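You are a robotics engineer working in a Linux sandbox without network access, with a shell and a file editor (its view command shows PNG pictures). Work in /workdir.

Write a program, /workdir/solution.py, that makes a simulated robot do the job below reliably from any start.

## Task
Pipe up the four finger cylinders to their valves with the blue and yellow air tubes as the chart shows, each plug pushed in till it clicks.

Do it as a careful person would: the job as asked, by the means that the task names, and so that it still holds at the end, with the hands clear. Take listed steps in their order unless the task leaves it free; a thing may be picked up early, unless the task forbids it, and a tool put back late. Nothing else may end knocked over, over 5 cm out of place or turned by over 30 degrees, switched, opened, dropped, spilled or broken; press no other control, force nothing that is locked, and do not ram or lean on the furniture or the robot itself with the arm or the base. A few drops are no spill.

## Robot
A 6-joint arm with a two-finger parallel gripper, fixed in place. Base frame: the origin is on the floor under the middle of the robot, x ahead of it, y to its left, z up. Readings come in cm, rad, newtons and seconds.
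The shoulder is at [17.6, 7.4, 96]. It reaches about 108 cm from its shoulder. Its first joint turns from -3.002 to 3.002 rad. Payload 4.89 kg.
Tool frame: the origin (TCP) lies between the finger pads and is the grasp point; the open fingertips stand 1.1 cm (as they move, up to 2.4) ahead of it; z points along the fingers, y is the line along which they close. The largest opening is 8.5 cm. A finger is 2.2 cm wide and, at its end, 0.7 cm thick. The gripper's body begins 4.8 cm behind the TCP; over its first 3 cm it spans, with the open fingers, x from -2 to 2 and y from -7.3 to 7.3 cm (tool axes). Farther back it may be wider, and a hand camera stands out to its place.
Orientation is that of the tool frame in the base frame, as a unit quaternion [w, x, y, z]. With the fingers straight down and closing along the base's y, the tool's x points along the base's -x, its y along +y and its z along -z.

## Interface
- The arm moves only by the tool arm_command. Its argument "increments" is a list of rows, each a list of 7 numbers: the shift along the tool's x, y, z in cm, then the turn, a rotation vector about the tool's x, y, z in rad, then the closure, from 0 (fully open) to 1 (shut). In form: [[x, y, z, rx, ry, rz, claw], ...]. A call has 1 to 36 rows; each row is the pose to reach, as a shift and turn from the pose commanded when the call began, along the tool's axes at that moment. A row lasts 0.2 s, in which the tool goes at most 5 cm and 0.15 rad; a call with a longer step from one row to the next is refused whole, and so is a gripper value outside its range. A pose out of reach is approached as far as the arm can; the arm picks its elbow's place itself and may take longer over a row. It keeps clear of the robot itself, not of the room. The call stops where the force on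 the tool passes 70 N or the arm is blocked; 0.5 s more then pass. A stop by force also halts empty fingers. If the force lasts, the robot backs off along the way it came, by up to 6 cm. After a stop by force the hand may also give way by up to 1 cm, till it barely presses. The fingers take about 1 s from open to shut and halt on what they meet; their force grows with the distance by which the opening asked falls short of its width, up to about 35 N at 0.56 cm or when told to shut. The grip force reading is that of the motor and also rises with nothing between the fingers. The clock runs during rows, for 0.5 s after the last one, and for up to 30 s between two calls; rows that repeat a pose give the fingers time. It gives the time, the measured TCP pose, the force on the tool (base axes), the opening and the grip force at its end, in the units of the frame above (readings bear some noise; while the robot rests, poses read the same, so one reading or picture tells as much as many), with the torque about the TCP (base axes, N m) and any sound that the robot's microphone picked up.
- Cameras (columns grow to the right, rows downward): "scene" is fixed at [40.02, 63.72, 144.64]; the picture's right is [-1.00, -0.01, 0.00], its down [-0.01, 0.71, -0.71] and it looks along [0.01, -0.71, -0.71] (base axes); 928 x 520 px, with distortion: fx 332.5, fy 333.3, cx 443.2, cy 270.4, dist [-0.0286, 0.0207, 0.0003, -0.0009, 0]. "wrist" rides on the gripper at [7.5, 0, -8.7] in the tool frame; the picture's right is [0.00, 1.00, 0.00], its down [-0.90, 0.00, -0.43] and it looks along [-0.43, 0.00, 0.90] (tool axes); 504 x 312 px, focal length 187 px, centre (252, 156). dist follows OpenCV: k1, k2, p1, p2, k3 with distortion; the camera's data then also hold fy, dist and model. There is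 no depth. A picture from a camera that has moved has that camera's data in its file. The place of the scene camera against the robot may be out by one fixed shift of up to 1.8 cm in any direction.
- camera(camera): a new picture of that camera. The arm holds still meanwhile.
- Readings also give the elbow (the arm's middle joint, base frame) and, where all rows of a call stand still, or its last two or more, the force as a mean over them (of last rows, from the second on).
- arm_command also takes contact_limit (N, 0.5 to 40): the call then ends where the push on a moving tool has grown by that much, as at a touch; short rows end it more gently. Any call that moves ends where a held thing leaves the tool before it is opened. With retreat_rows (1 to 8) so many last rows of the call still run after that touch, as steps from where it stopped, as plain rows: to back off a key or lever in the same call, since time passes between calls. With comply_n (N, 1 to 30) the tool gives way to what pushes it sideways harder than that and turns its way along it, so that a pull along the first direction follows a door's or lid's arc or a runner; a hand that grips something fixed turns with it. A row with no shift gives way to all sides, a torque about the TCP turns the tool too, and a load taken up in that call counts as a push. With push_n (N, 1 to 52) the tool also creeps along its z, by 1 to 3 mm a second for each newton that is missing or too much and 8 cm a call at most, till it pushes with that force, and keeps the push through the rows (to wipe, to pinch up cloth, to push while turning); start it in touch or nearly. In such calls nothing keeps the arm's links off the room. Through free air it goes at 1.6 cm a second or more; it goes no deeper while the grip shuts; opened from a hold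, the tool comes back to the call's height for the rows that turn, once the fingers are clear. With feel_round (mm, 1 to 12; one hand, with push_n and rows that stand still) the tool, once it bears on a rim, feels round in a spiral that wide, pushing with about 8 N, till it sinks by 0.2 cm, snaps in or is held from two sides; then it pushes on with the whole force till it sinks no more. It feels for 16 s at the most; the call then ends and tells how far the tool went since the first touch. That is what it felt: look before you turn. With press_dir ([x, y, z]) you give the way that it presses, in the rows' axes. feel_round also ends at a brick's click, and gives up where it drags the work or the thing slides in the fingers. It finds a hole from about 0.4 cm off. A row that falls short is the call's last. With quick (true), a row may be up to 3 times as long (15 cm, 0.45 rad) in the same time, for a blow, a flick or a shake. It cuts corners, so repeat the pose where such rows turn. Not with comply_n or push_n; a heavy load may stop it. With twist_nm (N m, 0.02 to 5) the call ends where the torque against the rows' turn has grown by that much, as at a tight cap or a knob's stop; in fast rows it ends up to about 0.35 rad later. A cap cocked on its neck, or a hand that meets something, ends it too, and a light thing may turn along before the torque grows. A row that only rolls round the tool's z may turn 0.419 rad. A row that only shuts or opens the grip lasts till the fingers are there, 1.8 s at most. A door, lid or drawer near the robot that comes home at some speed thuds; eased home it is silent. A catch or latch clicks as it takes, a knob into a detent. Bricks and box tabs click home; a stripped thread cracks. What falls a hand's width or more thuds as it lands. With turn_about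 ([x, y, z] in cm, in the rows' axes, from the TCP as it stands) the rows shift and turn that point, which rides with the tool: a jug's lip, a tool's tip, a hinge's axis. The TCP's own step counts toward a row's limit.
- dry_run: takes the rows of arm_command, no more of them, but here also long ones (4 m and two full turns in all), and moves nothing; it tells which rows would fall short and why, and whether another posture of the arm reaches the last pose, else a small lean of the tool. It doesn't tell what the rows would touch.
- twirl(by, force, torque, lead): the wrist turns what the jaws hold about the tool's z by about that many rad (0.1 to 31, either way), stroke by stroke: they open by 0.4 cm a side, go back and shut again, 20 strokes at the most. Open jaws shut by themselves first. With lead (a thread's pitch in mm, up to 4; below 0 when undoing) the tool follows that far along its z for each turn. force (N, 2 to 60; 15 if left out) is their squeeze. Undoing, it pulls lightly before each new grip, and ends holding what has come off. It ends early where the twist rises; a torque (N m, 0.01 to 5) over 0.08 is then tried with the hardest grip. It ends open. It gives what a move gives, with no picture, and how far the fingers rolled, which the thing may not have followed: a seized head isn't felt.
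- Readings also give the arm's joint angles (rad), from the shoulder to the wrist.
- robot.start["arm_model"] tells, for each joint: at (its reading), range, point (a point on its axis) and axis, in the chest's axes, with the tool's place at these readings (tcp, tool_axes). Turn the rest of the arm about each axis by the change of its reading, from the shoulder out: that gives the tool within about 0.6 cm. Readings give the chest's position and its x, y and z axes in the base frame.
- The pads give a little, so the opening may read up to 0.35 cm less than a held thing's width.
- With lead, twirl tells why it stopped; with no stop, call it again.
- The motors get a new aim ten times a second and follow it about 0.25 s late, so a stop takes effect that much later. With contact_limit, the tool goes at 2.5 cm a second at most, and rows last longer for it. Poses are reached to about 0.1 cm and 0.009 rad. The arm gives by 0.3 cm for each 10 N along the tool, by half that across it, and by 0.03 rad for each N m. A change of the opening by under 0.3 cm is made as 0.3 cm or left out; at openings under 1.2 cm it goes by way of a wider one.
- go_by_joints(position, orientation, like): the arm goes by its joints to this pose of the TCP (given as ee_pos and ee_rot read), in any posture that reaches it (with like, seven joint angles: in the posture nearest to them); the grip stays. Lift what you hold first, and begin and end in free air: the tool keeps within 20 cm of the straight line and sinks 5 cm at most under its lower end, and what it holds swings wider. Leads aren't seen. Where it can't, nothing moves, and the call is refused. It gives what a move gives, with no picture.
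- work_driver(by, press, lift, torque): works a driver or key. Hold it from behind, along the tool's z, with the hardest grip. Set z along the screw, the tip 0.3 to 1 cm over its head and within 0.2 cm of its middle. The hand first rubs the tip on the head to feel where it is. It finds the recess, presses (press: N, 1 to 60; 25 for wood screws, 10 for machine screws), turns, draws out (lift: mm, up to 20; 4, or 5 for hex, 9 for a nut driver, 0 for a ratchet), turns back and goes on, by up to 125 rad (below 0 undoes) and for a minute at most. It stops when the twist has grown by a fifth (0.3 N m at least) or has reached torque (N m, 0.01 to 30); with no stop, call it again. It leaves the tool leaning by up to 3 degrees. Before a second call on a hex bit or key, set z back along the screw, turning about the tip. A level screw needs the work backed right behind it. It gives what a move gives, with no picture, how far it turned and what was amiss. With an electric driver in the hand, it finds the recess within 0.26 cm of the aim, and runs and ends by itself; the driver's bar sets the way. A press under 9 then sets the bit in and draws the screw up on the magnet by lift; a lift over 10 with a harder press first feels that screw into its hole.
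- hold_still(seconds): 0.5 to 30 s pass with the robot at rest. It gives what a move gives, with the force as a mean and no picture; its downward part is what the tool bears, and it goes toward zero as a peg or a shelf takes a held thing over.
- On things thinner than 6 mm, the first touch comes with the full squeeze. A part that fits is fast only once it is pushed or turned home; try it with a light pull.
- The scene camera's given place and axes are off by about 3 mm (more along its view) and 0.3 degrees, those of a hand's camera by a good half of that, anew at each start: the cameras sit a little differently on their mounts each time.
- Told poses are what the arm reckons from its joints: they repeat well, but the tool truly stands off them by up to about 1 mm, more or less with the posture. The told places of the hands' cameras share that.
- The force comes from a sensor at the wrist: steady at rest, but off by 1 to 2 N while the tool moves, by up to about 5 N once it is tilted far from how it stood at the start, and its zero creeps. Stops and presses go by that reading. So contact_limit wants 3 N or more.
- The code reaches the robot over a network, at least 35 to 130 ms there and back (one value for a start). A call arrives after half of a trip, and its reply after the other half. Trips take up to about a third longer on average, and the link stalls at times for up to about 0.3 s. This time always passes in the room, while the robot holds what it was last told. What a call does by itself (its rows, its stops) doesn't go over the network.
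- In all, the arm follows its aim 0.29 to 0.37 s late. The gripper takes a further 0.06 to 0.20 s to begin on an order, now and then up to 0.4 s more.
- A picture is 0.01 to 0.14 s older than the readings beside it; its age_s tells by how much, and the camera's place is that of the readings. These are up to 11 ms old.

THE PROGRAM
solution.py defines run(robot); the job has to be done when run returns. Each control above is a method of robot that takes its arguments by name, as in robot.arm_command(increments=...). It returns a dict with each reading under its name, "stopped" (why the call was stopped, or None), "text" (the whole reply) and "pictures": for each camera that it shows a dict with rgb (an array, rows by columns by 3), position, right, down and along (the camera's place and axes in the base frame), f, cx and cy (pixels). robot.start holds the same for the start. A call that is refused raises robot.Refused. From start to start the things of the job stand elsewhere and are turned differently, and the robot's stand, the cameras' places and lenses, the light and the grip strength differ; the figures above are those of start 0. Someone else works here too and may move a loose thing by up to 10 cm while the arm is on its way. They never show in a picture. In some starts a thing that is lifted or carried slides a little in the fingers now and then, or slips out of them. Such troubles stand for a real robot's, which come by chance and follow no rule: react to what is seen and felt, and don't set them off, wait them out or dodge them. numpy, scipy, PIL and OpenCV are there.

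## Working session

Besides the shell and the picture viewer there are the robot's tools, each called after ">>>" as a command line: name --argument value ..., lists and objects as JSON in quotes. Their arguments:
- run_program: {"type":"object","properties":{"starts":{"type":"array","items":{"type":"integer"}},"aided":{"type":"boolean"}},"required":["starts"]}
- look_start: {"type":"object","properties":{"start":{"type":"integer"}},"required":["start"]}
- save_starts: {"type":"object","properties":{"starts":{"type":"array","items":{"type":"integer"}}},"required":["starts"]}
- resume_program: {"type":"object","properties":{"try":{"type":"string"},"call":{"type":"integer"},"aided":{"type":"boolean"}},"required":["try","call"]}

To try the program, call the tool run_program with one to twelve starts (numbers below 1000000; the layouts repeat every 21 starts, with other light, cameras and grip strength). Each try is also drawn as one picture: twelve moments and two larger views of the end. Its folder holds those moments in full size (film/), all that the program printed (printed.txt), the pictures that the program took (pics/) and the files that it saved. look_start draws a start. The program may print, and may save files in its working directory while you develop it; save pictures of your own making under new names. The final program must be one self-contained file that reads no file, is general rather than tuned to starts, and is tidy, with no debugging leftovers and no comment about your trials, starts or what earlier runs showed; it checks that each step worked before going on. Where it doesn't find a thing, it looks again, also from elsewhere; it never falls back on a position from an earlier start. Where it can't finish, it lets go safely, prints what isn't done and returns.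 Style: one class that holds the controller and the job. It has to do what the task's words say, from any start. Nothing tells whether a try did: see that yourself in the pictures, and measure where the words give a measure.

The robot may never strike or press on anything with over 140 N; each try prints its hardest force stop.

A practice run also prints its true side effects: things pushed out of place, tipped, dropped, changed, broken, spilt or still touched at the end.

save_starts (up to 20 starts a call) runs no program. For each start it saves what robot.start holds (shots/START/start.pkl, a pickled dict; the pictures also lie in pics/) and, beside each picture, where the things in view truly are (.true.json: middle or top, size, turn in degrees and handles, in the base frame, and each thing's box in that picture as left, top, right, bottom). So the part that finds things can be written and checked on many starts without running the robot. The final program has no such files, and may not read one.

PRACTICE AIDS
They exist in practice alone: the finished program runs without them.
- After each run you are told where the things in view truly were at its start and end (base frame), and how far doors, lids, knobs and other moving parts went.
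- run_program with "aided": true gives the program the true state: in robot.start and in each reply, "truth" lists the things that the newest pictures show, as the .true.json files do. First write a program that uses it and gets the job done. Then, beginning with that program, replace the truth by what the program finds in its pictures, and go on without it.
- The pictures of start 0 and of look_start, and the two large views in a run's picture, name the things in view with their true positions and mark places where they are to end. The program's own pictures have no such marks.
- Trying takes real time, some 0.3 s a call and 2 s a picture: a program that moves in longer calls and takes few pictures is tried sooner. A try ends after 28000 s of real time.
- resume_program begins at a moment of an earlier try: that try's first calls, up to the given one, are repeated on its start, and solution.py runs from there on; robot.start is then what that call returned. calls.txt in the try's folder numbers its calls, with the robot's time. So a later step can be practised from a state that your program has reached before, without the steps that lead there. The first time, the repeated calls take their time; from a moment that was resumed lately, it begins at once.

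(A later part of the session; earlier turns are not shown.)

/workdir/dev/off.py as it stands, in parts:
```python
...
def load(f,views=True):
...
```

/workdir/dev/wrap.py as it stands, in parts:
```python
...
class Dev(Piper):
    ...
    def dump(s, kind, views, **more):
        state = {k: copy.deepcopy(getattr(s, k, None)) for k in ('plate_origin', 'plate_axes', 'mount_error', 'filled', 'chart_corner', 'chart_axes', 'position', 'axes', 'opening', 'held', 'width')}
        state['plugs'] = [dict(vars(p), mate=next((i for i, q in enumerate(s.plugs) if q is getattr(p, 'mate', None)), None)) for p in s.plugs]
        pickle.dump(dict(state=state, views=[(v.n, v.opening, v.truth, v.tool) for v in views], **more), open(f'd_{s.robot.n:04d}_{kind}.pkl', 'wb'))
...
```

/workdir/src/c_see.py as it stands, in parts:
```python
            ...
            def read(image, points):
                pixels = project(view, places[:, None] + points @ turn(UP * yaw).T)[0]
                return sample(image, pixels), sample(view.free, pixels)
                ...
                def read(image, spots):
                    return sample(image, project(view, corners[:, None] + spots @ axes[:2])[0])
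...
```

```bash
cd /workdir; cat src/e_job.py; cat dev/wrap.py dev/build.py dev/off.py
```

```text
    # ------------------------------------------------------------------ looking round

    def find_work(self):
        """Find the plate and the chart, and give the chart's connections."""
        for place in ((62.0, -8.0, 114.0), (54.0, 8.0, 116.0), (58.0, -24.0, 112.0), (70.0, -4.0, 112.0)):
            self.glide(np.array(place), frame(-UP, -heading(0.0)))
            if self.find_plate(self.picture()) > 0.6:
                break
        else:
            raise Setback("the plate was not found")
        self.chart_corner, self.chart_axes = self.chart_frame(*self.from_plate([22.0, 0.0, 0.0])[:2], 0.0)
        for aside in (0.0, 12.0, -12.0, 5.0):
            view = self.look_at(self.from_plate([26.0, aside, 4.0]), (-28.0, 0.0, 28.0))
            if view is not None and self.find_chart(view) > 0.55:
                connections, margin = self.read_chart(view)
                if margin > 0.08:
                    break
        else:
            raise Setback("the chart could not be read")
        views = []
        for offset, yaw in (((-8, 13, 22), -1.4), ((-14, 0, 21), 0.0), ((-8, -13, 22), 1.2), ((-2, 0, 24), 0.0),
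                            ((-12, 8, 18), -0.5), ((-12, -8, 18), 0.5), ((-18, 0, 16), 0.0)):
            views.append(self.look_at(self.from_plate([-5.0, 0.0, 7.0]), offset, yaw))
            views = [view for view in views if view is not None]
            if len(views) > 3:
                count, error = self.calibrate(views)
                if count >= 20 and error < 0.5:
                    return connections
        raise Setback("the ports were not found")

    def survey(self, side, stray):
        """Look at one side of the table from several places, shifted at random by stray, and take stock."""
        wishes = [((-11, 16), (-4, -13, 34)), ((-11, 22), (-9, 0, 33)), ((-11, 24), (2, 12, 33)),
                  ((8, 24), (-3, 12, 33)), ((7, 22), (-14, 0, 32)), ((6, 16), (-1, -13, 35))]
        views = []
        for target, offset in wishes:
            shifts = stray * self.random.uniform(-1.0, 1.0, (2, 3)) * (1.0, 1.0, 0.0)
            views.append(self.look_at(self.from_plate((target[0], side * target[1], 3.0)) + shifts[0],
                                      np.multiply(offset, (1, side, 1)) + shifts[1], 0.1 * shifts[1, 1]))
        self.take_stock([view for view in views if view is not None], side)

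    def take_stock(self, views, side):
        """Find the loose plugs, follow each tube, and pair the plugs that share one."""
        for view in views:
            view.shelter = self.shelter(view)
        plugs = [SimpleNamespace(colour=port[1], port=port, axis=-UP,
                                 middle=self.from_plate(PORTS[port]) + (TIP - SEAT_DEPTH) * UP) for port in self.filled]
        for colour in ("blue", "yellow"):
            def wanted(point):
                return side * self.to_plate(point)[1] > -16.0 and not any(self.overlap(plug, point) for plug in plugs)
            plugs += self.find_plugs(views, colour, wanted)
        for plug in plugs:
            points, evidence = self.trace(views, plug.colour, plug.middle, plug.axis)
            lost = np.nonzero(ndimage.uniform_filter1d(evidence, 7) < 0.42)[0]
            plug.tube = points[:lost[0] if len(lost) else None]
        self.plugs = [plug for plug in plugs if plug.port or len(plug.tube) > 6]
        for plug in self.plugs:
            plug.mate = None
        links = [(np.linalg.norm(one.tube[-1] - two.middle + TIP * two.axis), one, two)
                 for one, two in permutations(self.plugs, 2)
                 if one.colour == two.colour and len(one.tube) * TUBE_STEP > TUBE_LENGTH - 2.0]
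        for gap, one, two in sorted(links, key=lambda link: link[0]):
            if gap < 3.0 and one.mate is None and two.mate is None:
                one.mate, two.mate = two, one
                two.tube = two.tube[:8]

    def inspect(self, plug):
        """Look at a plug closely from both its sides and refine its pose; give the views."""
        aside = unit(np.cross(plug.axis, UP) + (0.0, 0.01, 0.0))
        above = unit(UP - 0.7 * plug.axis * plug.axis[2])
        sides = sorted((-1.0, 1.0), key=lambda side: -side * aside @ self.position)
        views = [self.look_at(plug.middle, 19.0 * unit(above + 0.6 * side * aside)) for side in sides]
        views = [view for view in views if view is not None]
        if len(views) < 2:
            raise Setback("the plug can't be seen closely")
        self.refit(plug, views)
        return views

    def refit(self, plug, views):
        fitted = self.fit_plug(views, plug.colour, plug.middle, plug.axis, (0.5, 0.5))
        if fitted is None or fitted.seen < 2 or fitted.fit < 0.55 or fitted.last_fit < 0.45:
            raise Setback("the plug is no longer where it was seen")
        plug.middle, plug.axis = fitted.middle, fitted.axis
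        if abs(plug.middle[2] - TABLE - PLUG_WIDTH / 2) < 0.17 and abs(plug.axis[2]) < 0.1:
            plug.middle[2], plug.axis = TABLE + PLUG_WIDTH / 2, unit(plug.axis * (1.0, 1.0, 0.0))

    # ------------------------------------------------------------------ handling plugs

    def pick(self, grip, views):
        """Take a plug by its barrel and lift it."""
        plug, axes = grip.plug, grip.axes
        self.opening = PICK_OPENING
        self.travel(grip.position - 5.0 * axes[:, 2], axes)
        planned_axis = plug.axis
        self.refit(plug, views + [self.picture()])
        axes = turn(np.cross(planned_axis, plug.axis)) @ axes
        position = plug.middle - axes @ grip.held.middle
        self.settle(position - 3.0 * axes[:, 2], axes)
        self.glide(position, axes, 0.5, 6.0)
        if np.linalg.norm(position - self.position) > 0.45:
            self.back_off(5.0)
            raise Setback("the fingers met something beside the plug")
        self.set_grip(0.0)
        self.held = SimpleNamespace(colour=plug.colour, middle=(plug.middle - self.position) @ self.axes * (1, 0, 1),
                                    axis=unit(plug.axis @ self.axes * (1, 0, 1)))
        if abs(self.width - PLUG_WIDTH) > 0.2:
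            self.let_go()
            raise Setback("the fingers did not close on the plug's barrel")
        self.plugs = [other for other in self.plugs if other is not plug and other is not plug.mate]
        self.check_hold()
        self.glide(self.position + 1.5 * unit(UP - self.axes[:, 2]), step=0.5, limit=10.0)

    def check_hold(self):
        """Make sure that the plug is in the fingers, and see how it sits there."""
        if abs(self.width - PLUG_WIDTH) > 0.2:
            raise Setback("the plug has left the fingers")
        view = self.picture()
        view.free[:] = 1.0
        return self.fit_plug([view], self.held.colour, self.position + self.axes @ self.held.middle,
                             self.axes @ self.held.axis, (8.0, 15.0))

    def back_off(self, distance):
        """Draw the hand back along its fingers, as far as it is free to go."""
        for way in (-self.axes[:, 2], unit(UP - self.axes[:, 2]), unit(ARM_BASE + 20.0 * UP - self.position)):
            for length in (distance, 0.6 * distance):
                if self.clearance(self.position + length * way, self.axes, self.opening) > 0.3:
                    return self.glide(self.position + length * way, step=0.5, limit=8.0)
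        return None

    def let_go(self):
        self.set_grip(RELEASE_OPENING)
        self.held = None
        self.back_off(9.0)

    def tip(self):
        """The held plug's tip in the tool frame."""
        return self.held.middle + TIP * self.held.axis

    def depth_in(self, port):
        return (self.from_plate(PORTS[port]) - self.position - self.axes @ self.tip())[2]

    def heard(self, sound, since):
        return any(sound in text for text in self.sounds[since:])

    def relieve(self, rest, keep=0.0):
        """Shift the hand till it presses no more sideways, and downward with only this force."""
        load = self.force - rest - keep * UP
        self.command([[*np.clip(load * (0.025, 0.025, 0.035), -0.8, 0.8) @ self.axes, 0.0, 0.0, 0.0]] * 2)

    def enter(self, port, yaw, shift):
        """Lower the held plug's stem into a port's mouth; give the force and torque at rest, or None."""
        middle = self.from_plate(PORTS[port]) + (TIP + 0.35) * UP + shift
        position, axes = self.pose_for(self.held, middle, -UP, heading(yaw))
        if self.glide(position, axes, 0.5, 8.0):
            return None
        self.settle(position, axes)
        rest = self.force, self.torque
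        self.glide(self.position - 1.3 * UP, step=0.15, limit=5.0)
        if self.depth_in(port) < 0.4:
            self.command([np.zeros(6)] * 3, push_n=7.0 + max(rest[0][2], 0.0) / 2, feel_round=3.0, press_dir=-UP @ self.axes)
        return rest if 0.25 < self.depth_in(port) < SEAT_DEPTH else None

    def push_home(self, port, rest):
        """Push the stem in, rocking the plug about it till it is in line and snaps; tell whether it did."""
        since, angle, wrong = len(self.sounds), 0.0, set()
        self.relieve(rest[0], max((self.force - rest[0])[2], 0.0))
        for goal in np.radians((0, 0, 3.5, -3.5, 0, 7, 3.5, -3.5, -7, 10.5, 7, -7, -10.5, 14, -14)):
            if np.sign(goal) in wrong and abs(goal) > 0.07:
                continue
            count = int(abs(goal - angle) / 0.02) + 1
            rows = [(0, 0, 0, 0, (goal - angle) * min(k / count, 1.0), 0) for k in range(1, count + 5)]
            pivot = self.tip() + 0.35 * UP @ self.axes
            self.command(rows, push_n=19.0 + rest[0][2], press_dir=-UP @ self.axes, turn_about=pivot)
            angle = goal
            if self.heard("snap", since):
                return True
            moment = (self.torque - rest[1] - np.cross(self.axes @ pivot, self.force - rest[0])) @ self.axes[:, 1]
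            if moment * np.sign(goal) < -22.0:
                wrong.add(np.sign(goal))
            if self.depth_in(port) > SEAT_DEPTH + 0.5:
                break
        return False

    def plug_in(self, port, anchor):
        """Carry the held plug to a port and push it in till it snaps."""
        stands = self.stands(self.held, port)
        if not stands:
            raise Setback("the hand can't stand the plug in its port")
        yaw = stands[0].yaw
        above = self.from_plate(PORTS[port]) + (TIP + 2.0) * UP
        self.travel(*self.pose_for(self.held, above, -UP, heading(yaw)), anchor)
        for shift in (0.0, 0.0, -0.4, 0.4):
            self.check_hold()
            rest = self.enter(port, yaw, shift * heading(yaw))
            if rest is not None and self.push_home(port, rest):
                self.filled.append(port)
                self.relieve(rest[0])
                self.let_go()
                return
            self.glide(self.position + 2.5 * UP, step=0.5)
            self.glide(*self.pose_for(self.held, above, -UP, heading(yaw)), 1.0, 10.0)
        raise Setback("the plug did not snap in")

    def lay_down(self, side, anchor):
        """Lay the held plug on a free spot beside the plate, where it can be taken well."""
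        clutter, spots = self.clutter(), []
        usual = self.grip_on(np.radians(40), 0.58)
        start = (self.axes @ self.held.axis)
        for x, y, yaw in product(np.arange(-16.0, 6.0, 4.0), (23.0, 27.0, 31.0, 35.0), np.radians(np.arange(0, 360, 30))):
            middle, axis = self.from_plate((x, side * y, PLUG_WIDTH / 2 + 0.1)), heading(yaw)
            room = cdist([middle, middle - 3.0 * axis], clutter[:, :3]).min(initial=4.0)
            cost = 0.6 * (4.0 - room) + 0.05 * abs(x + 10.0) + 0.05 * y + 0.6 * angle_between(axis, start)
            cost += 0.6 * angle_between(axis, self.plate_axes[:, 1] * -side)
            if anchor is not None:
                cost += max(np.linalg.norm(middle - 4.0 * axis - anchor) - (TUBE_LENGTH - 12.0), 0.0)
            spots.append((cost + self.random.uniform(0.0, 0.3), middle, axis))
        for _, middle, axis in sorted(spots, key=lambda spot: spot[0]):
            position, axes = self.pose_for(self.held, middle, axis, -UP)
            lift = max(0.25 - self.clearance(position, axes, RELEASE_OPENING), 0.0)
            if lift < 1.0 and self.clearance(*self.pose_for(usual, middle + 5.0 * UP, axis, -UP), PICK_OPENING) > 2.0:
                self.travel(position + (lift + 2.0) * UP, axes, anchor)
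                self.glide(position + lift * UP, axes, 0.4, 5.0)
                self.let_go()
                return
        raise Setback("there is no room to lay the plug down")

    def fetch(self, plug, side, anchor):
        """Take a plug in any way that it can be taken, and lay it down better."""
        def best_grip():
            grips = self.grips(plug, np.radians((35, 50, 65, 80, 100, 115, 130, 145)), (1.0, -1.0), (0.0, 0.35, -0.35))
            if not grips:
                raise Setback("the plug can't be gripped where it lies")
            return min(grips, key=lambda grip: grip.cost + 0.3 * abs(grip.slant - 1.1))

        best_grip()
        views = self.inspect(plug)
        self.pick(best_grip(), views)
        self.lay_down(side, anchor)

    # ------------------------------------------------------------------ the job

    @staticmethod
    def order(connections):
        """The tubes as pairs of ports, the outer port first, in an order that keeps the hand's way free."""
        tubes = []
        for valve, colours in (("1", ("blue", "yellow")), ("2", ("yellow", "blue")),
                               ("4", ("yellow", "blue")), ("3", ("yellow", "blue"))):
            tubes += [sorted([(valve, colour), (connections[valve], colour)], key=lambda port: -abs(PORTS[port][1]))
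                      for colour in colours]
        return tubes

    def candidates(self, ports):
        """The loose plugs that may go into the next empty one of a tube's ports."""
        loose = [plug for plug in self.plugs if plug.port is None and plug.colour == ports[0][1]]
        if not any(port in self.filled for port in ports):
            return [plug for plug in loose if plug.mate is not None and plug.mate.port is None]
        return [plug for plug in loose if plug.mate is not None and plug.mate.port in ports]

    def advance(self, ports, stray):
        """Take one step towards having a tube in these two ports."""
        port = next(port for port in ports if port not in self.filled)
        side = np.sign(sum(PORTS[port][1] for port in ports)) or 1.0
        anchor = next((self.from_plate(PORTS[other]) + 4.0 * UP for other in ports if other in self.filled), None)
        self.survey(side, stray)
        plugs = self.candidates(ports)
        if not plugs:
            raise Setback("no plug for it is in sight")
        grips = [grip for grip in (self.plan_plug(plug, port) for plug in plugs) if grip]
        if not grips:
            self.fetch(min(plugs, key=lambda plug: np.linalg.norm(plug.middle - ARM_BASE)), side, anchor)
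            return
        mouth = self.from_plate(PORTS[port])
        plug = min(grips, key=lambda grip: grip.cost + 0.05 * np.linalg.norm(grip.plug.middle - mouth)).plug
        views = self.inspect(plug)
        grip = self.plan_plug(plug, port)
        if grip is None:
            self.fetch(plug, side, anchor)
            return
        self.pick(grip, views)
        try:
            self.plug_in(port, anchor)
        except Setback:
            if abs(self.width - PLUG_WIDTH) < 0.2:
                self.lay_down(side, anchor)
            raise

    def pipe(self, ports):
        """Put a tube into two ports, trying again after setbacks."""
        setbacks = 0
        for _ in range(10):
            if all(port in self.filled for port in ports):
                return
            try:
                self.advance(ports, min(3.0 * setbacks, 8.0))
                setbacks = 0
            except Setback as setback:
                setbacks += 1
                self.report(ports, setback)
                if self.opening == 0.0:
                    self.let_go()

    @staticmethod
    def report(ports, setback):
        print(f"{ports[0][1]} tube {ports[0][0]} to {ports[1][0]}: {setback}")

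    def run(self):
        tubes = self.order(self.find_work())
        self.set_grip(RELEASE_OPENING)
        for ports in tubes:
            self.pipe(ports)
        self.look_at(self.from_plate((0.0, 0.0, 5.0)), (-16.0, 0.0, 40.0))


def run(robot):
    Piper(robot).run()


import os, time, pickle, traceback, copy
np.set_printoptions(precision=2, suppress=True, linewidth=200)


class Counting:
    def __init__(s, robot):
        s.r, s.n, s.start, s.Refused, s.last, s.truth = robot, 0, robot.start, robot.Refused, robot.start, []
    def __getattr__(s, name):
        def call(**kw):
            s.n += 1
            s.last = getattr(s.r, name)(**kw)
            if name == 'camera': s.truth = s.last.get('truth') or []
            return s.last
        return call


class Dev(Piper):
    def __init__(s, robot):
        s.f = open('log.txt', 'w'); s.t0 = time.time(); s.k = 0
        s.number = int(os.getcwd().split('start')[-1].split('_')[0]) if 'start' in os.getcwd() else 0
        super().__init__(Counting(robot))
    def log(s, *a):
        print(f"{s.robot.n} {s.robot.last.get('clock', 0):.0f}s", *a, file=s.f, flush=True)
    def err(s, colour, middle, axis):
        T = [t for t in s.robot.truth if t['name'] == colour + ' tube plug']
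        if not T: return ''
        t = min(T, key=lambda t: np.linalg.norm(middle - t['centre']))
        if np.linalg.norm(middle - t['centre']) > 2: return ''
        tilt = np.degrees(np.arccos(abs(axis[2])))
        return f"err{middle - t['centre']} tilt {tilt:.0f}/{t.get('tilt', 0)}"
    def pl(s, p):
        return f"{p.colour[0]}{np.round(s.to_plate(p.middle), 1)}y{np.degrees(np.arctan2(p.axis[1], p.axis[0])):.0f}p{np.degrees(np.arcsin(p.axis[2])):.0f}"
    def picture(s):
        v = super().picture(); v.n = s.robot.n + 1; v.opening = s.width; v.truth = s.robot.truth; v.tool = (s.position, s.axes)
        return v
    def dump(s, kind, views, **more):
        state = {k: copy.deepcopy(getattr(s, k, None)) for k in ('plate_origin', 'plate_axes', 'mount_error', 'filled', 'chart_corner', 'chart_axes', 'position', 'axes', 'opening', 'held', 'width')}
        state['plugs'] = [dict(vars(p), mate=next((i for i, q in enumerate(s.plugs) if q is getattr(p, 'mate', None)), None)) for p in s.plugs]
        pickle.dump(dict(state=state, views=[(v.n, v.opening, v.truth, v.tool) for v in views], **more), open(f'd_{s.robot.n:04d}_{kind}.pkl', 'wb'))
    def command(s, rows, **o):
        st = super().command(rows, **o)
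        h = s.robot.last.get('heard')
        if h or (st and not o.get('feel_round') and o.get('contact_limit') != 5.0): s.log('  !', h, str(st)[:60], 'F', s.force, np.round(s.to_plate(s.position), 1) if hasattr(s, 'plate_axes') else '')
        if o.get('push_n') and s.held is not None: s.pushes.append(f"{'f' if o.get('feel_round') else int(np.degrees(rows[-1][4]))}:{s.depth_in(s.port):.2f}")
        return st
    def calibrate(s, views):
        r = super().calibrate(views); s.log('calib', r[0], round(r[1], 2), s.plate_origin, s.mount_error * [1, 1, 1, 57, 57, 57]); s.dump('calib', views); return r
    def read_chart(s, v):
        r = super().read_chart(v); s.log('chart', ''.join(r[0].values()), round(r[1], 2), s.to_plate(s.chart_corner)); return r
    def take_stock(s, views, side):
        t = time.process_time(); super().take_stock(views, side)
        nm = lambda p: '-' if p is None else p.port[0] + p.colour[0] if p.port else str(next(i for i, q in enumerate(s.plugs) if q is p))
        s.log('stock', len(views), f'{time.process_time() - t:.0f}s', ' '.join(nm(p) + (':' + s.pl(p) if not p.port else '') + '>' + nm(p.mate) for p in s.plugs if not (p.port and p.mate and p.mate.port)))
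        s.dump('stock', views, side=side)
    def refit(s, plug, views):
        before = dict(colour=plug.colour, middle=plug.middle.copy(), axis=plug.axis.copy())
        s.dump('refit', views, plug=before)
        f = s.fit_plug(views, plug.colour, plug.middle, plug.axis, (0.5, 0.5))
        if f: s.log('refit', s.pl(f), f'{f.fit:.2f} {f.last_fit:.2f} n{f.seen}', s.err(f.colour, f.middle, f.axis))
        super().refit(plug, views)
    def pick(s, grip, views):
        s.log('pick', s.pl(grip.plug), f'slant {np.degrees(grip.slant):.0f} cost {grip.cost:.2f} z', grip.axes[:, 2], 'held', grip.held.middle)
        super().pick(grip, views)
    def check_hold(s):
        real = s.picture; got = []
        s.picture = lambda: (got.append(real()), got[-1])[1]
        try: r = super().check_hold()
        finally: del s.picture
        h = s.held; s.dump('hold', got)
        m, a = s.position + s.axes @ h.middle, s.axes @ h.axis
        s.log('hold', s.width, s.robot.last.get('grasp_force'), s.err(h.colour, m, a), '| fit', *(() if r is None else (f'{r.fit:.2f}', (r.middle - m) @ s.axes, f'{np.degrees(np.cross(a, r.axis) @ s.axes[:, 1]):.0f}', s.err(h.colour, r.middle, r.axis))))
        return r
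    def enter(s, port, yaw, shift):
        s.port, s.pushes = port, []
        r = super().enter(port, yaw, shift); s.log('enter', port, f'yaw {np.degrees(yaw):.0f}', r is not None, f'{s.depth_in(port):.2f}', *s.pushes, (s.position + s.axes @ s.tip() - s.from_plate(PORTS[port]))[:2]); s.pushes = []
        return r
    def push_home(s, port, rest):
        r = super().push_home(port, rest); s.log('push', r, *s.pushes); return r
    def lay_down(s, side, anchor):
        s.log('lay_down'); super().lay_down(side, anchor); s.log('laid', np.round(s.to_plate(s.position), 1))
    def report(s, ports, setback):
        s.log('SETBACK', ports, setback); s.k += 1
        if s.k >= MAX_SETBACKS: raise KeyboardInterrupt
    def pipe(s, *a):
        if len(s.filled) >= MAX_FILLED: raise KeyboardInterrupt
        return super().pipe(*a)


def run(robot):
    d = Dev(robot)
    try: d.run()
    except KeyboardInterrupt: pass
    except Exception: d.log(traceback.format_exc()); print('CRASH')
    d.log('END filled', len(d.filled), 'setbacks', d.k, f'real {time.time() - d.t0:.0f}s cpu {time.process_time():.0f}s')
    print('filled', len(d.filled), 'setbacks', d.k)
import sys
s=''.join(open(f'/workdir/src/{n}.py').read() for n in ('a_head','b_move','c_see','d_plan','e_job'))
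open('/workdir/tmp/clean.py','w').write(s)
if len(sys.argv)>1:
    s=s[:s.index('\n\ndef run(robot):')]+open('/workdir/dev/wrap.py').read()+f'\nMAX_FILLED, MAX_SETBACKS = {sys.argv[1]}, {sys.argv[2]}\n'
compile(s,'solution.py','exec')
open('/workdir/solution.py','w').write(s)
import sys,pickle,time,json,glob,os
exec(''.join(open(f'/workdir/src/{n}.py').read() for n in ('a_head','b_move','c_see','d_plan','e_job')))
np.set_printoptions(precision=2,suppress=True,linewidth=200)
START=pickle.load(open('/workdir/shots/0/start.pkl','rb'))
def picture(d,n):
    c=json.load(open(f'{d}/pics/{n:03d}_wrist.json')); c['rgb']=cv2.imread(f'{d}/pics/{n:03d}_wrist.png')[:,:,::-1]; return c
def load(f,views=True):
    D=pickle.load(open(f,'rb')); P=Piper(SimpleNamespace(start=START))
    for k,v in D['state'].items(): setattr(P,k,v)
    P.plugs=[SimpleNamespace(**p) for p in P.plugs]
    for p in P.plugs: p.mate=None if p.mate is None else P.plugs[p.mate]
    V=[]
    for n,o,t,tool in D['views'] if views else ():
        v=P.make_view(picture(os.path.dirname(f),n),o); v.truth=t; v.tool=tool; v.n=n; V.append(v)
    return P,V,D
def overlay(P,v,sc=1.0,img=None):
    im=cv2.resize(np.ascontiguousarray((v.rgb if img is None else img)[:,:,::-1]).astype(np.uint8),None,fx=sc,fy=sc,interpolation=cv2.INTER_CUBIC)
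    px=lambda c:((project(v,np.array(c))[0].clip(-2000,2000)+.5)*sc*16).astype(np.int32)
    for i,p in enumerate(P.plugs):
        col=(0,0,255) if p.colour=='blue' else (255,0,255)
        if len(getattr(p,'tube',[]))>1:
            for q in px(p.tube): cv2.circle(im,tuple(q),12,col,-1,cv2.LINE_AA,4)
        if not p.port:
            a,b=px([p.middle-2*p.axis,p.middle+2*p.axis]); cv2.line(im,tuple(a),tuple(b),(0,0,0),1,cv2.LINE_AA,4); cv2.putText(im,str(i),tuple(b//16),0,.4,(255,255,255),1)
    cv2.putText(im,str(v.n),(3,14),0,.5,(0,0,255),1)
    return im
def grid(ims,cols,out='/workdir/tmp/a.png'):
    ims=list(ims)
    while len(ims)%cols: ims.append(ims[0]*0)
    cv2.imwrite(out,np.vstack([np.hstack(ims[i:i+cols]) for i in range(0,len(ims),cols)]))
def pl(P,p): return f"{p.colour[0]}{np.round(P.to_plate(p.middle),1)}y{np.degrees(np.arctan2(p.axis[1],p.axis[0])):.0f}p{np.degrees(np.arcsin(p.axis[2])):.0f}"
if __name__=='__main__':
    ims=[]
    for f in sys.argv[1:]:
        P,V,D=load(f); ims+=[overlay(P,v) for v in V]
    grid(ims,3)
```

```bash
cd /workdir; cat runs/009_start11/log.txt | cut -c1-420; head -30 runs/009_start11/calls.txt | cut -c1-150; ls runs/009_start11/pics | wc -l; df -h /workdir | tail -1
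```

```text
4 0s chart BADC 0.45 [27.35 18.05  0.1 ]
12 0s calib 58 0.11 [61.93 -0.03 74.04] [-0.08  0.11  0.08  0.11  0.03 -0.12]
25 0s stock 6 7s 0:b[-14.2  22.7   0.7]y-93p-8>1 1:b[-18.4  22.9   0.6]y-93p-8>0 2:b[ 0.1 22.   0.6]y-93p-5>3 3:b[ 4.3 21.8  0.7]y-93p-3>2 4:b[25.5 10.2 10.2]y163p30>- 5:b[-13.5  23.2   2.6]y-46p59>- 6:y[13.6 24.8  0.6]y-101p0>7 7:y[17.7 24.1  0.7]y-100p-1>6 8:y[-9.6 24.1  0.5]y-84p2>9 9:y[-5.4 24.4  0.6]y-84p3>8 10:y[ 29.1 -11.1   5.4]y106p60>-
29 0s refit b[-18.4  22.8   0.6]y-93p-1 0.90 0.89 n2 err[ 0.02 -0.02 -0.02] tilt 89/90
29 0s pick b[-18.4  22.8   0.7]y-93p-0 slant 40 cost 0.91 z [-0.03 -0.77 -0.64] held [-0.21  0.    2.83]
31 0s refit b[-18.4  22.8   0.7]y-93p-0 0.89 0.88 n3 err[ 0.01 -0.02  0.  ] tilt 90/90
36 0s hold 1.4 None err[ 0.06 -0.02  0.  ] tilt 90/90 | fit 0.93 [ 0.19  0.06 -0.3 ] -9 err[0.   0.09 0.34] tilt 81/90
40 0s hold 1.4 None err[ 0.06 -0.05 -0.12] tilt 0/0 | fit 0.77 [0.04 0.   0.19] -1 err[ 0.08 -0.14 -0.29] tilt 2/0
43 77s enter ('1', 'blue') yaw 285 True 0.53 [0.   0.02]
46 82s   ! snap None F [-3.5 -3.6 22. ] [-12.1  11.6  10. ]
46 82s push True 0:0.85 0:1.24
61 0s stock 6 8s 1b>- 1:b[-12.4  18.9   1.1]y124p-26>- 2:b[ 4.3 21.7  0.6]y-93p-4>3 3:b[ 0.1 22.   0.7]y-93p-3>2 4:b[-13.6  12.7  14.3]y128p-39>- 5:y[13.6 24.9  0.6]y-100p-1>6 6:y[17.7 24.   0.6]y-101p-0>5 7:y[-9.6 24.   0.5]y-84p2>8 8:y[-5.4 24.5  0.6]y-84p2>7
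61 0s SETBACK [('1', 'blue'), ('B', 'blue')] no plug for it is in sight
73 0s stock 6 6s 1b>- 1:b[-12.4  18.8   1.1]y124p-28>- 2:b[ 0.1 22.   0.7]y-93p-3>3 3:b[ 4.3 21.7  0.7]y-93p-3>2 4:y[13.6 24.9  0.7]y-100p-1>6 5:y[-5.4 24.5  0.6]y-84p2>7 6:y[17.7 24.1  0.6]y-100p-1>4 7:y[-9.6 24.1  0.6]y-83p2>5
73 0s SETBACK [('1', 'blue'), ('B', 'blue')] no plug for it is in sight
85 0s stock 6 8s 1b>2 1:b[ 0.1 22.   0.7]y-94p-1>3 2:b[-12.4  18.8   1. ]y124p-29>1b 3:b[ 4.3 21.8  0.6]y-93p-4>1 4:b[25.8 10.3 10.8]y155p40>- 5:b[24.5  9.3 13. ]y125p37>- 6:b[-0.1  7.2  8.8]y32p51>- 7:b[-9.4  9.5 17.9]y51p-47>- 8:y[-9.6 24.   0.7]y-85p9>- 9:y[-5.4 24.4  0.3]y-82p-12>- 10:y[13.6 24.9  0.6]y-101p1>11 11:y[17.7 24.1  0.6]y-101p-2>10 12:y[29.2  9.2 11.6]y132p37>- 13:y[33.9 40.2 14.6]y-155p31>- 14:y[-0.5
89 0s refit b[-12.4  18.8   1. ]y123p-30 0.90 0.92 n2 err[-0.07  0.11 -0.07] tilt 60/61
89 0s pick b[-12.4  18.8   1. ]y123p-30 slant 40 cost 0.30 z [-0.29  0.22 -0.93] held [-0.11  0.    2.74]
91 0s refit b[-12.4  18.8   1. ]y124p-30 0.91 0.91 n3 err[-0.08  0.11 -0.06] tilt 60/61
95 0s hold 1.47 None err[-0.06  0.13 -0.06] tilt 60/61 | fit 0.92 [ 0.12 -0.   -0.16] -5 err[-0.06  0.2   0.12] tilt 55/61
98 0s hold 1.47 None err[ 0.06  0.05 -0.16] tilt 0/2 | fit 0.76 [ 0.07  0.01 -0.  ] 0 err[ 0.05  0.11 -0.21] tilt 0/2
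103 193s enter ('B', 'blue') yaw 285 True 0.96 f:0.96 [-0.04  0.22]
113 215s push False 0:0.97 0:0.96 3:0.97 -7:1.03 3:1.01 3:1.01 -7:1.08 -3:1.09 0:1.09
116 0s hold 1.4 None err[-0.02  0.02 -0.24] tilt 0/2 | fit 0.78 [-0.11  0.02  0.08] -2 err[ 0.04 -0.11 -0.23] tilt 3/2
118 223s enter ('B', 'blue') yaw 285 True 0.67 [0.04 0.07]
121 228s   ! snap None F [-0.3 -2.8 20.9] [0.2 6.1 9.4]
121 228s push True 0:1.09 0:1.50
136 0s stock 6 11s 2:b[ 0.1 22.   0.6]y-93p-3>3 3:b[ 4.2 21.7  0.7]y-94p-1>2 4:y[13.6 24.9  0.6]y-100p-4>5 5:y[17.7 24.   0.7]y-101p-1>4 6:y[-9.6 24.1  0.5]y-84p2>7 7:y[-5.4 24.6  0.5]y-84p2>6
140 0s refit y[13.6 24.9  0.5]y-101p-0 0.85 0.85 n2 
140 0s pick y[13.6 24.9  0.7]y-101p-0 slant 40 cost 0.90 z [-0.14 -0.75 -0.64] held [-0.21  0.    2.83]
142 0s refit y[13.6 24.9  0.6]y-101p0 0.85 0.84 n3 
146 0s hold 1.4 None  | fit 0.91 [ 0.12  0.07 -0.01] -4 
150 0s hold 1.4 None  | fit 0.88 [ 0.11 -0.02  0.22] -2 
153 312s enter ('1', 'yellow') yaw 285 True 0.77 f:0.77 [0.09 0.01]
157 320s   ! snap None F [-5.  -1.  20.6] [-8.1 11.5 10.2]
157 320s push True 0:0.78 0:0.81 3:1.20
172 0s stock 6 12s 1y>7 3:b[ 4.3 21.7  0.7]y-93p-3>4 4:b[ 0.1 22.   0.7]y-93p-3>3 5:b[ 30.5 -10.3   9. ]y145p-21>- 6:b[30.7 -9.6 11. ]y110p50>- 7:y[16.4 20.4  0.9]y27p-20>1y 8:y[-9.6 24.1  0.5]y-84p2>9 9:y[-5.4 24.5  0.6]y-84p1>8 10:y[31.9 40.8 15.9]y-165p50>- 11:y[ 29.  -11.    5.6]y100p69>- 12:y[-7.5  9.5 10.4]y-47p83>- 13:y[-0.7 12.3  9.4]y-67p78>-
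176 0s refit y[16.4 20.4  0.8]y24p-23 0.85 0.85 n2 
176 0s pick y[16.4 20.4  0.8]y24p-23 slant 46 cost 0.09 z [ 0.32  0.14 -0.94] held [0.36 0.   2.48]
179 0s refit y[16.4 20.4  0.9]y24p-23 0.84 0.81 n3 
183 0s hold 1.45 None  | fit 0.93 [ 0.19 -0.01  0.14] -1 
186 0s hold 1.45 None  | fit 0.79 [ 0.04 -0.03  0.41] 1 
189 400s enter ('B', 'yellow') yaw 240 True 0.72 f:0.72 [-0.07 -0.16]
191 403s   ! snap None F [-1.5 -0.8 11.8] [8.6 5.4 9.8]
191 403s push True 0:1.13
194 410s END filled 4 setbacks 2 real 345s cpu 65s
1 2.4 s arm_command
2 2.5 s camera
3 5.3 s arm_command
4 5.4 s camera
5 8.8 s arm_command
6 8.9 s camera
7 12.2 s arm_command
8 12.3 s camera
9 15.2 s arm_command
10 15.3 s camera
11 18.5 s arm_command
12 18.6 s camera
13 21.0 s arm_command
14 22.6 s arm_command
15 22.7 s camera
16 24.5 s arm_command
17 24.6 s camera
18 26.2 s arm_command
19 26.3 s camera
20 28.0 s arm_command
21 28.0 s camera
22 29.7 s arm_command
23 29.8 s camera
24 31.8 s arm_command
25 31.9 s camera
26 43.0 s arm_command
27 43.0 s camera
28 45.7 s arm_command
29 45.8 s camera
30 50.7 s arm_command
130
/dev/vda        252G  1.7G   80G   3% /
```

```bash
cd /workdir; python3 - <<'E'
s=open('dev/wrap.py').read()
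s=s.replace("""            if name == 'camera': s.truth = s.last.get('truth') or []
""","""            if name == 'camera':
                s.truth = s.last.get('truth') or []
                p = s.last['pictures'][kw['camera']]
                cv2.imwrite(f'v_{s.n:04d}.png', p['rgb'][:, :, ::-1])
                pickle.dump({k: v for k, v in p.items() if k != 'rgb'}, open(f'v_{s.n:04d}.pkl', 'wb'))
            s.clock = s.last.get('clock', s.clock)
""")
s=s.replace("s.r, s.n, s.start,","s.clock = 0\n        s.r, s.n, s.start,")
s=s.replace("s.robot.last.get('clock', 0):.0f","s.robot.clock:.0f")
s=s.replace("v.n = s.robot.n + 1","v.n = s.robot.n")
open('dev/wrap.py','w').write(s)
s=open('dev/off.py').read()
s=s.replace("c=json.load(open(f'{d}/pics/{n:03d}_wrist.json')); c['rgb']=cv2.imread(f'{d}/pics/{n:03d}_wrist.png')[:,:,::-1]; return c","c=pickle.load(open(f'{d}/v_{n:04d}.pkl','rb')); c['rgb']=cv2.imread(f'{d}/v_{n:04d}.png')[:,:,::-1]; return c")
open('dev/off.py','w').write(s)
E
python3 dev/build.py 16 10
```

```text
(no output)
```

>>> run_program --starts '[11,2,3,7,9,14]' --aided true

```text
start 11: the program ran to its end; ended at 1031 s after 441 calls; force stops 0; side effects: none; picture: runs/010_start11/film.png
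truly, at the start (base frame, cm): blue air tube middle [46.2, 33.6, 74.3]; blue tube plug middle [43.5, 22.8, 74.7], turned -3.0 degrees; blue tube plug middle [47.7, 22.6, 74.7], turned -3.0 degrees; blue air tube middle [64.8, 32.7, 74.3]; blue tube plug middle [62.0, 22.0, 74.7], turned -4.0 degrees; blue tube plug middle [66.2, 21.7, 74.7], turned -4.0 degrees; blue air tube middle [54.3, -33.0, 74.3]; blue tube plug middle [53.4, -22.0, 74.7], turned -6.0 degrees; blue tube plug middle [57.5, -22.4, 74.7], turned -6.0 degrees; blue air tube middle [73.6, -33.6, 74.3]; blue tube plug middle [69.3, -23.4, 74.7], turned 12.0 degrees; blue tube plug middle [73.4, -22.5, 74.7], turned 12.0 degrees; yellow air tube middle [53.2, 35.0, 74.3]; yellow tube plug middle [52.3, 24.0, 74.7], turned 6.0 degrees; yellow tube plug middle [56.5, 24.4, 74.7], turned 6.0 degrees; yellow air tube middle [79.7, 35.0, 74.3]
truly, at the end (base frame, cm): blue air tube middle [55.0, 2.0, 86.5]; blue tube plug middle [62.7, 4.2, 81.8], turned 0.0 degrees; blue air tube middle [58.7, 4.0, 85.6]; blue tube plug middle [62.7, 12.6, 81.8], turned 91.0 degrees; blue tube plug middle [50.3, 3.2, 82.2], turned -116.0 degrees; blue air tube middle [54.3, -33.0, 74.3]; blue tube plug middle [53.4, -22.0, 74.7], turned -6.0 degrees; blue tube plug middle [57.5, -22.4, 74.7], turned -6.0 degrees; blue air tube middle [73.6, -33.6, 74.3]; blue tube plug middle [69.3, -23.4, 74.7], turned 12.0 degrees; blue tube plug middle [73.4, -22.5, 74.7], turned 12.0 degrees; yellow air tube middle [72.4, 13.4, 79.0]; yellow tube plug middle [69.9, 12.6, 81.8], turned 76.0 degrees; yellow tube plug middle [60.7, 19.8, 74.8], turned -119.0 degrees; yellow air tube middle [62.4, 7.2, 83.2]; yellow tube plug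 middle [54.3, 9.6, 82.2], turned 103.0 degrees
filled 8 setbacks 10

start 2: the program ran to its end; ended at 1767 s after 621 calls; force stops 0; side effects: none; picture: runs/010_start2/film.png
truly, at the start (base frame, cm): blue air tube middle [52.1, 29.3, 74.3]; blue tube plug middle [49.9, 18.5, 74.7], turned 0.0 degrees; blue tube plug middle [54.1, 18.4, 74.7], turned 0.0 degrees; blue air tube middle [68.7, 29.0, 74.3]; blue tube plug middle [67.1, 18.0, 74.7], turned 3.0 degrees; blue tube plug middle [71.3, 18.2, 74.7], turned 3.0 degrees; blue air tube middle [60.6, -42.3, 74.3]; blue tube plug middle [58.7, -31.4, 74.7], turned -1.0 degrees; blue tube plug middle [62.9, -31.5, 74.7], turned -1.0 degrees; blue air tube middle [75.7, -44.1, 74.4]; blue tube plug middle [77.8, -34.0, 74.7], turned -118.0 degrees; blue tube plug middle [81.4, -33.9, 74.7], turned -18.0 degrees; yellow air tube middle [62.3, 33.0, 74.3]; yellow tube plug middle [55.6, 24.3, 74.7], turned -27.0 degrees; yellow tube plug middle [59.3, 22.4, 74.7], turned -27.0 degrees; yellow air tube middle [86.4, 31.7, 74.3]
truly, at the end (base frame, cm): blue air tube middle [61.7, -0.9, 82.7]; blue tube plug middle [67.7, -0.8, 81.9], turned -13.0 degrees; blue tube plug middle [55.3, 4.6, 82.2], turned 106.0 degrees; blue air tube middle [63.5, -0.4, 87.6]; blue tube plug middle [67.7, 7.6, 81.8], turned 62.0 degrees; blue tube plug middle [55.3, -1.8, 82.2], turned -145.0 degrees; blue air tube middle [62.2, -8.4, 87.5]; blue tube plug middle [55.3, -14.6, 82.2], turned 74.0 degrees; blue tube plug middle [67.7, -9.2, 81.8], turned -1.0 degrees; blue air tube middle [74.8, -41.3, 74.3]; blue tube plug middle [80.2, -30.9, 74.7], turned -34.0 degrees; blue tube plug middle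 [81.4, -33.9, 74.7], turned -25.0 degrees; yellow air tube middle [70.0, 0.4, 85.2]; yellow tube plug middle [59.3, -1.8, 82.2], turned 29.0 degrees; yellow tube plug middle [74.9, 7.6, 81.9], turned 77.0 degrees; yellow air tube middle [67.8, 0.1, 84.5]
filled 13 setbacks 10

start 3: the program ran to its end; ended at 625 s after 274 calls; force stops 0; side effects: none; picture: runs/010_start3/film.png
truly, at the start (base frame, cm): blue air tube middle [58.5, 27.2, 74.3]; blue tube plug middle [59.0, 16.2, 74.7], turned 14.0 degrees; blue tube plug middle [63.1, 17.2, 74.7], turned 14.0 degrees; blue air tube middle [79.0, 32.7, 74.5]; blue tube plug middle [76.2, 22.8, 74.7], turned -17.0 degrees; blue tube plug middle [77.6, 21.5, 74.7], turned -34.0 degrees; blue air tube middle [66.7, -41.3, 74.3]; blue tube plug middle [67.3, -30.3, 74.7], turned -14.0 degrees; blue tube plug middle [71.4, -31.1, 74.7], turned -15.0 degrees; blue air tube middle [87.4, -40.0, 74.3]; blue tube plug middle [87.6, -28.9, 74.7], turned -12.0 degrees; blue tube plug middle [91.7, -29.8, 74.7], turned -12.0 degrees; yellow air tube middle [73.4, 33.2, 74.4]; yellow tube plug middle [66.3, 24.6, 74.7], turned -23.0 degrees; yellow tube plug middle [70.1, 22.8, 74.7], turned -30.0 degrees; yellow air tube middle [83.1, 32.1, 74.4]
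truly, at the end (base frame, cm): blue air tube middle [71.5, 2.0, 91.8]; blue tube plug middle [77.7, -0.8, 81.8], turned 1.0 degrees; blue tube plug middle [65.3, 4.6, 82.2], turned 106.0 degrees; blue air tube middle [77.1, 13.9, 75.1]; blue tube plug middle [68.0, 19.0, 74.7], turned 77.0 degrees; blue tube plug middle [65.6, 15.1, 74.7], turned 81.0 degrees; blue air tube middle [66.7, -41.3, 74.3]; blue tube plug middle [67.3, -30.3, 74.7], turned -14.0 degrees; blue tube plug middle [71.4, -31.1, 74.7], turned -15.0 degrees; blue air tube middle [87.4, -40.0, 74.3]; blue tube plug middle [87.6, -28.9, 74.7], turned -12.0 degrees; blue tube plug middle [91.7, -29.8, 74.7], turned -12.0 degrees; yellow air tube middle [77.5, 18.8, 74.4]; yellow tube plug middle [68.0, 25.1, 74.7], turned -113.0 degrees; yellow tube plug middle [67.7, 22.3, 74.7], turned -121.0 degrees; yellow air tube middle [78.6, 9.3, 79.3]
filled 3 setbacks 10

start 7: the program ran to its end; ended at 808 s after 275 calls; force stops 0; side effects: none; picture: runs/010_start7/film.png
truly, at the start (base frame, cm): blue air tube middle [63.7, 23.8, 74.3]; blue tube plug middle [64.8, 12.9, 74.7], turned 17.0 degrees; blue tube plug middle [68.8, 14.1, 74.7], turned 17.0 degrees; blue air tube middle [84.7, 22.5, 74.3]; blue tube plug middle [82.2, 11.7, 74.7], turned -2.0 degrees; blue tube plug middle [86.4, 11.5, 74.7], turned -2.0 degrees; blue air tube middle [75.0, -43.3, 74.3]; blue tube plug middle [73.3, -32.4, 74.7], turned -3.0 degrees; blue tube plug middle [77.5, -32.6, 74.7], turned -3.0 degrees; blue air tube middle [93.0, -44.6, 74.3]; blue tube plug middle [93.3, -33.5, 74.7], turned -12.0 degrees; blue tube plug middle [97.4, -34.4, 74.7], turned -12.0 degrees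; yellow air tube middle [78.7, 24.9, 74.3]; yellow tube plug middle [74.4, 14.7, 74.7], turned -12.0 degrees; yellow tube plug middle [78.5, 13.8, 74.7], turned -12.0 degrees; yellow air tube middle [94.8, 27.2, 74.3]
truly, at the end (base frame, cm): blue air tube middle [76.2, -1.0, 81.5]; blue tube plug middle [70.3, -0.4, 82.2], turned 103.0 degrees; blue tube plug middle [70.9, 9.2, 75.0], turned -156.0 degrees; blue air tube middle [85.0, 22.5, 74.3]; blue tube plug middle [82.2, 11.7, 74.7], turned 0.0 degrees; blue tube plug middle [86.3, 11.6, 74.7], turned -7.0 degrees; blue air tube middle [75.0, -43.3, 74.3]; blue tube plug middle [73.3, -32.4, 74.7], turned -3.0 degrees; blue tube plug middle [77.5, -32.6, 74.7], turned -3.0 degrees; blue air tube middle [93.0, -44.6, 74.3]; blue tube plug middle [93.3, -33.5, 74.7], turned -12.0 degrees; blue tube plug middle [97.4, -34.4, 74.7], turned -12.0 degrees; yellow air tube middle [81.7, -4.9, 91.7]; yellow tube plug middle [89.9, -5.8, 81.8], turned 30.0 degrees; yellow tube plug middle [74.3, -0.4, 82.2], turned 103.0 degrees; yellow air tube middle [76.2, 22.7, 74.4]
filled 3 setbacks 10

start 9: the program ran to its end; ended at 758 s after 300 calls; force stops 0; side effects: none; picture: runs/010_start9/film.png
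truly, at the start (base frame, cm): blue air tube middle [59.4, 29.0, 74.3]; blue tube plug middle [55.0, 18.8, 74.7], turned -12.0 degrees; blue tube plug middle [59.1, 17.9, 74.7], turned -12.0 degrees; blue air tube middle [72.1, 31.0, 74.3]; blue tube plug middle [72.5, 20.6, 74.7], turned 14.0 degrees; blue tube plug middle [75.5, 20.2, 74.7], turned 12.0 degrees; blue air tube middle [63.7, -38.7, 74.4]; blue tube plug middle [61.9, -28.0, 74.7], turned 2.0 degrees; blue tube plug middle [65.5, -27.7, 74.7], turned -1.0 degrees; blue air tube middle [77.5, -39.5, 74.3]; blue tube plug middle [80.6, -28.9, 74.7], turned -27.0 degrees; blue tube plug middle [84.4, -30.9, 74.7], turned -27.0 degrees; yellow air tube middle [62.2, 29.3, 74.7]; yellow tube plug middle [61.8, 18.8, 74.8], turned -101.0 degrees; yellow tube plug middle [66.0, 19.2, 74.7], turned -155.0 degrees; yellow air tube middle [81.6, 30.3, 74.3]
truly, at the end (base frame, cm): blue air tube middle [66.1, -1.0, 90.6]; blue tube plug middle [60.3, 4.6, 82.2], turned 105.0 degrees; blue tube plug middle [72.7, -0.9, 81.8], turned 180.0 degrees; blue air tube middle [72.1, 31.0, 74.3]; blue tube plug middle [72.5, 20.6, 74.7], turned 14.0 degrees; blue tube plug middle [75.5, 20.2, 74.7], turned 12.0 degrees; blue air tube middle [63.7, -38.7, 74.4]; blue tube plug middle [61.9, -28.0, 74.7], turned 2.0 degrees; blue tube plug middle [65.5, -27.7, 74.7], turned -1.0 degrees; blue air tube middle [77.5, -39.5, 74.3]; blue tube plug middle [80.6, -28.9, 74.7], turned -27.0 degrees; blue tube plug middle [84.4, -30.9, 74.7], turned -27.0 degrees; yellow air tube middle [82.8, 8.0, 79.3]; yellow tube plug middle [71.8, 14.8, 74.8], turned 66.0 degrees; yellow tube plug middle [79.9, 7.6, 81.8], turned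 -104.0 degrees; yellow air tube middle [72.8, 0.2, 84.5]
filled 5 setbacks 10

start 14: the program ran to its end; ended at 808 s after 302 calls; force stops 0; side effects: none; picture: runs/010_start14/film.png
truly, at the start (base frame, cm): blue air tube middle [64.2, 30.5, 74.3]; blue tube plug middle [60.2, 20.3, 74.7], turned -10.0 degrees; blue tube plug middle [64.3, 19.5, 74.7], turned -10.0 degrees; blue air tube middle [80.2, 25.0, 74.4]; blue tube plug middle [76.5, 14.7, 74.7], turned -5.0 degrees; blue tube plug middle [80.6, 13.9, 74.7], turned -135.0 degrees; blue air tube middle [68.4, -47.9, 74.3]; blue tube plug middle [68.1, -36.8, 74.7], turned -9.0 degrees; blue tube plug middle [72.2, -37.5, 74.7], turned -9.0 degrees; blue air tube middle [89.8, -49.5, 74.3]; blue tube plug middle [85.7, -39.2, 74.7], turned 11.0 degrees; blue tube plug middle [89.9, -38.5, 74.7], turned 11.0 degrees; yellow air tube middle [68.1, 23.6, 74.3]; yellow tube plug middle [64.8, 12.8, 74.7], turned 3.0 degrees; yellow tube plug middle [69.0, 12.9, 74.7], turned 2.0 degrees; yellow air tube middle [82.5, 23.2, 74.6]
truly, at the end (base frame, cm): blue air tube middle [71.8, -3.9, 91.2]; blue tube plug middle [77.7, -5.8, 81.8], turned 35.0 degrees; blue tube plug middle [65.3, -0.4, 82.2], turned 107.0 degrees; blue air tube middle [77.4, 3.0, 78.3]; blue tube plug middle [74.1, 13.0, 74.9], turned 126.0 degrees; blue tube plug middle [68.9, 9.5, 74.8], turned 143.0 degrees; blue air tube middle [68.4, -47.9, 74.3]; blue tube plug middle [68.1, -36.8, 74.7], turned -9.0 degrees; blue tube plug middle [72.2, -37.5, 74.7], turned -9.0 degrees; blue air tube middle [89.8, -49.5, 74.3]; blue tube plug middle [85.7, -39.2, 74.7], turned 11.0 degrees; blue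 tube plug middle [89.9, -38.5, 74.7], turned 11.0 degrees; yellow air tube middle [84.7, 7.2, 79.3]; yellow tube plug middle [71.0, 13.6, 74.9], turned 90.0 degrees; yellow tube plug middle [84.9, 2.6, 81.8], turned 75.0 degrees; yellow air tube middle [77.5, -3.1, 84.6]
filled 5 setbacks 10
```

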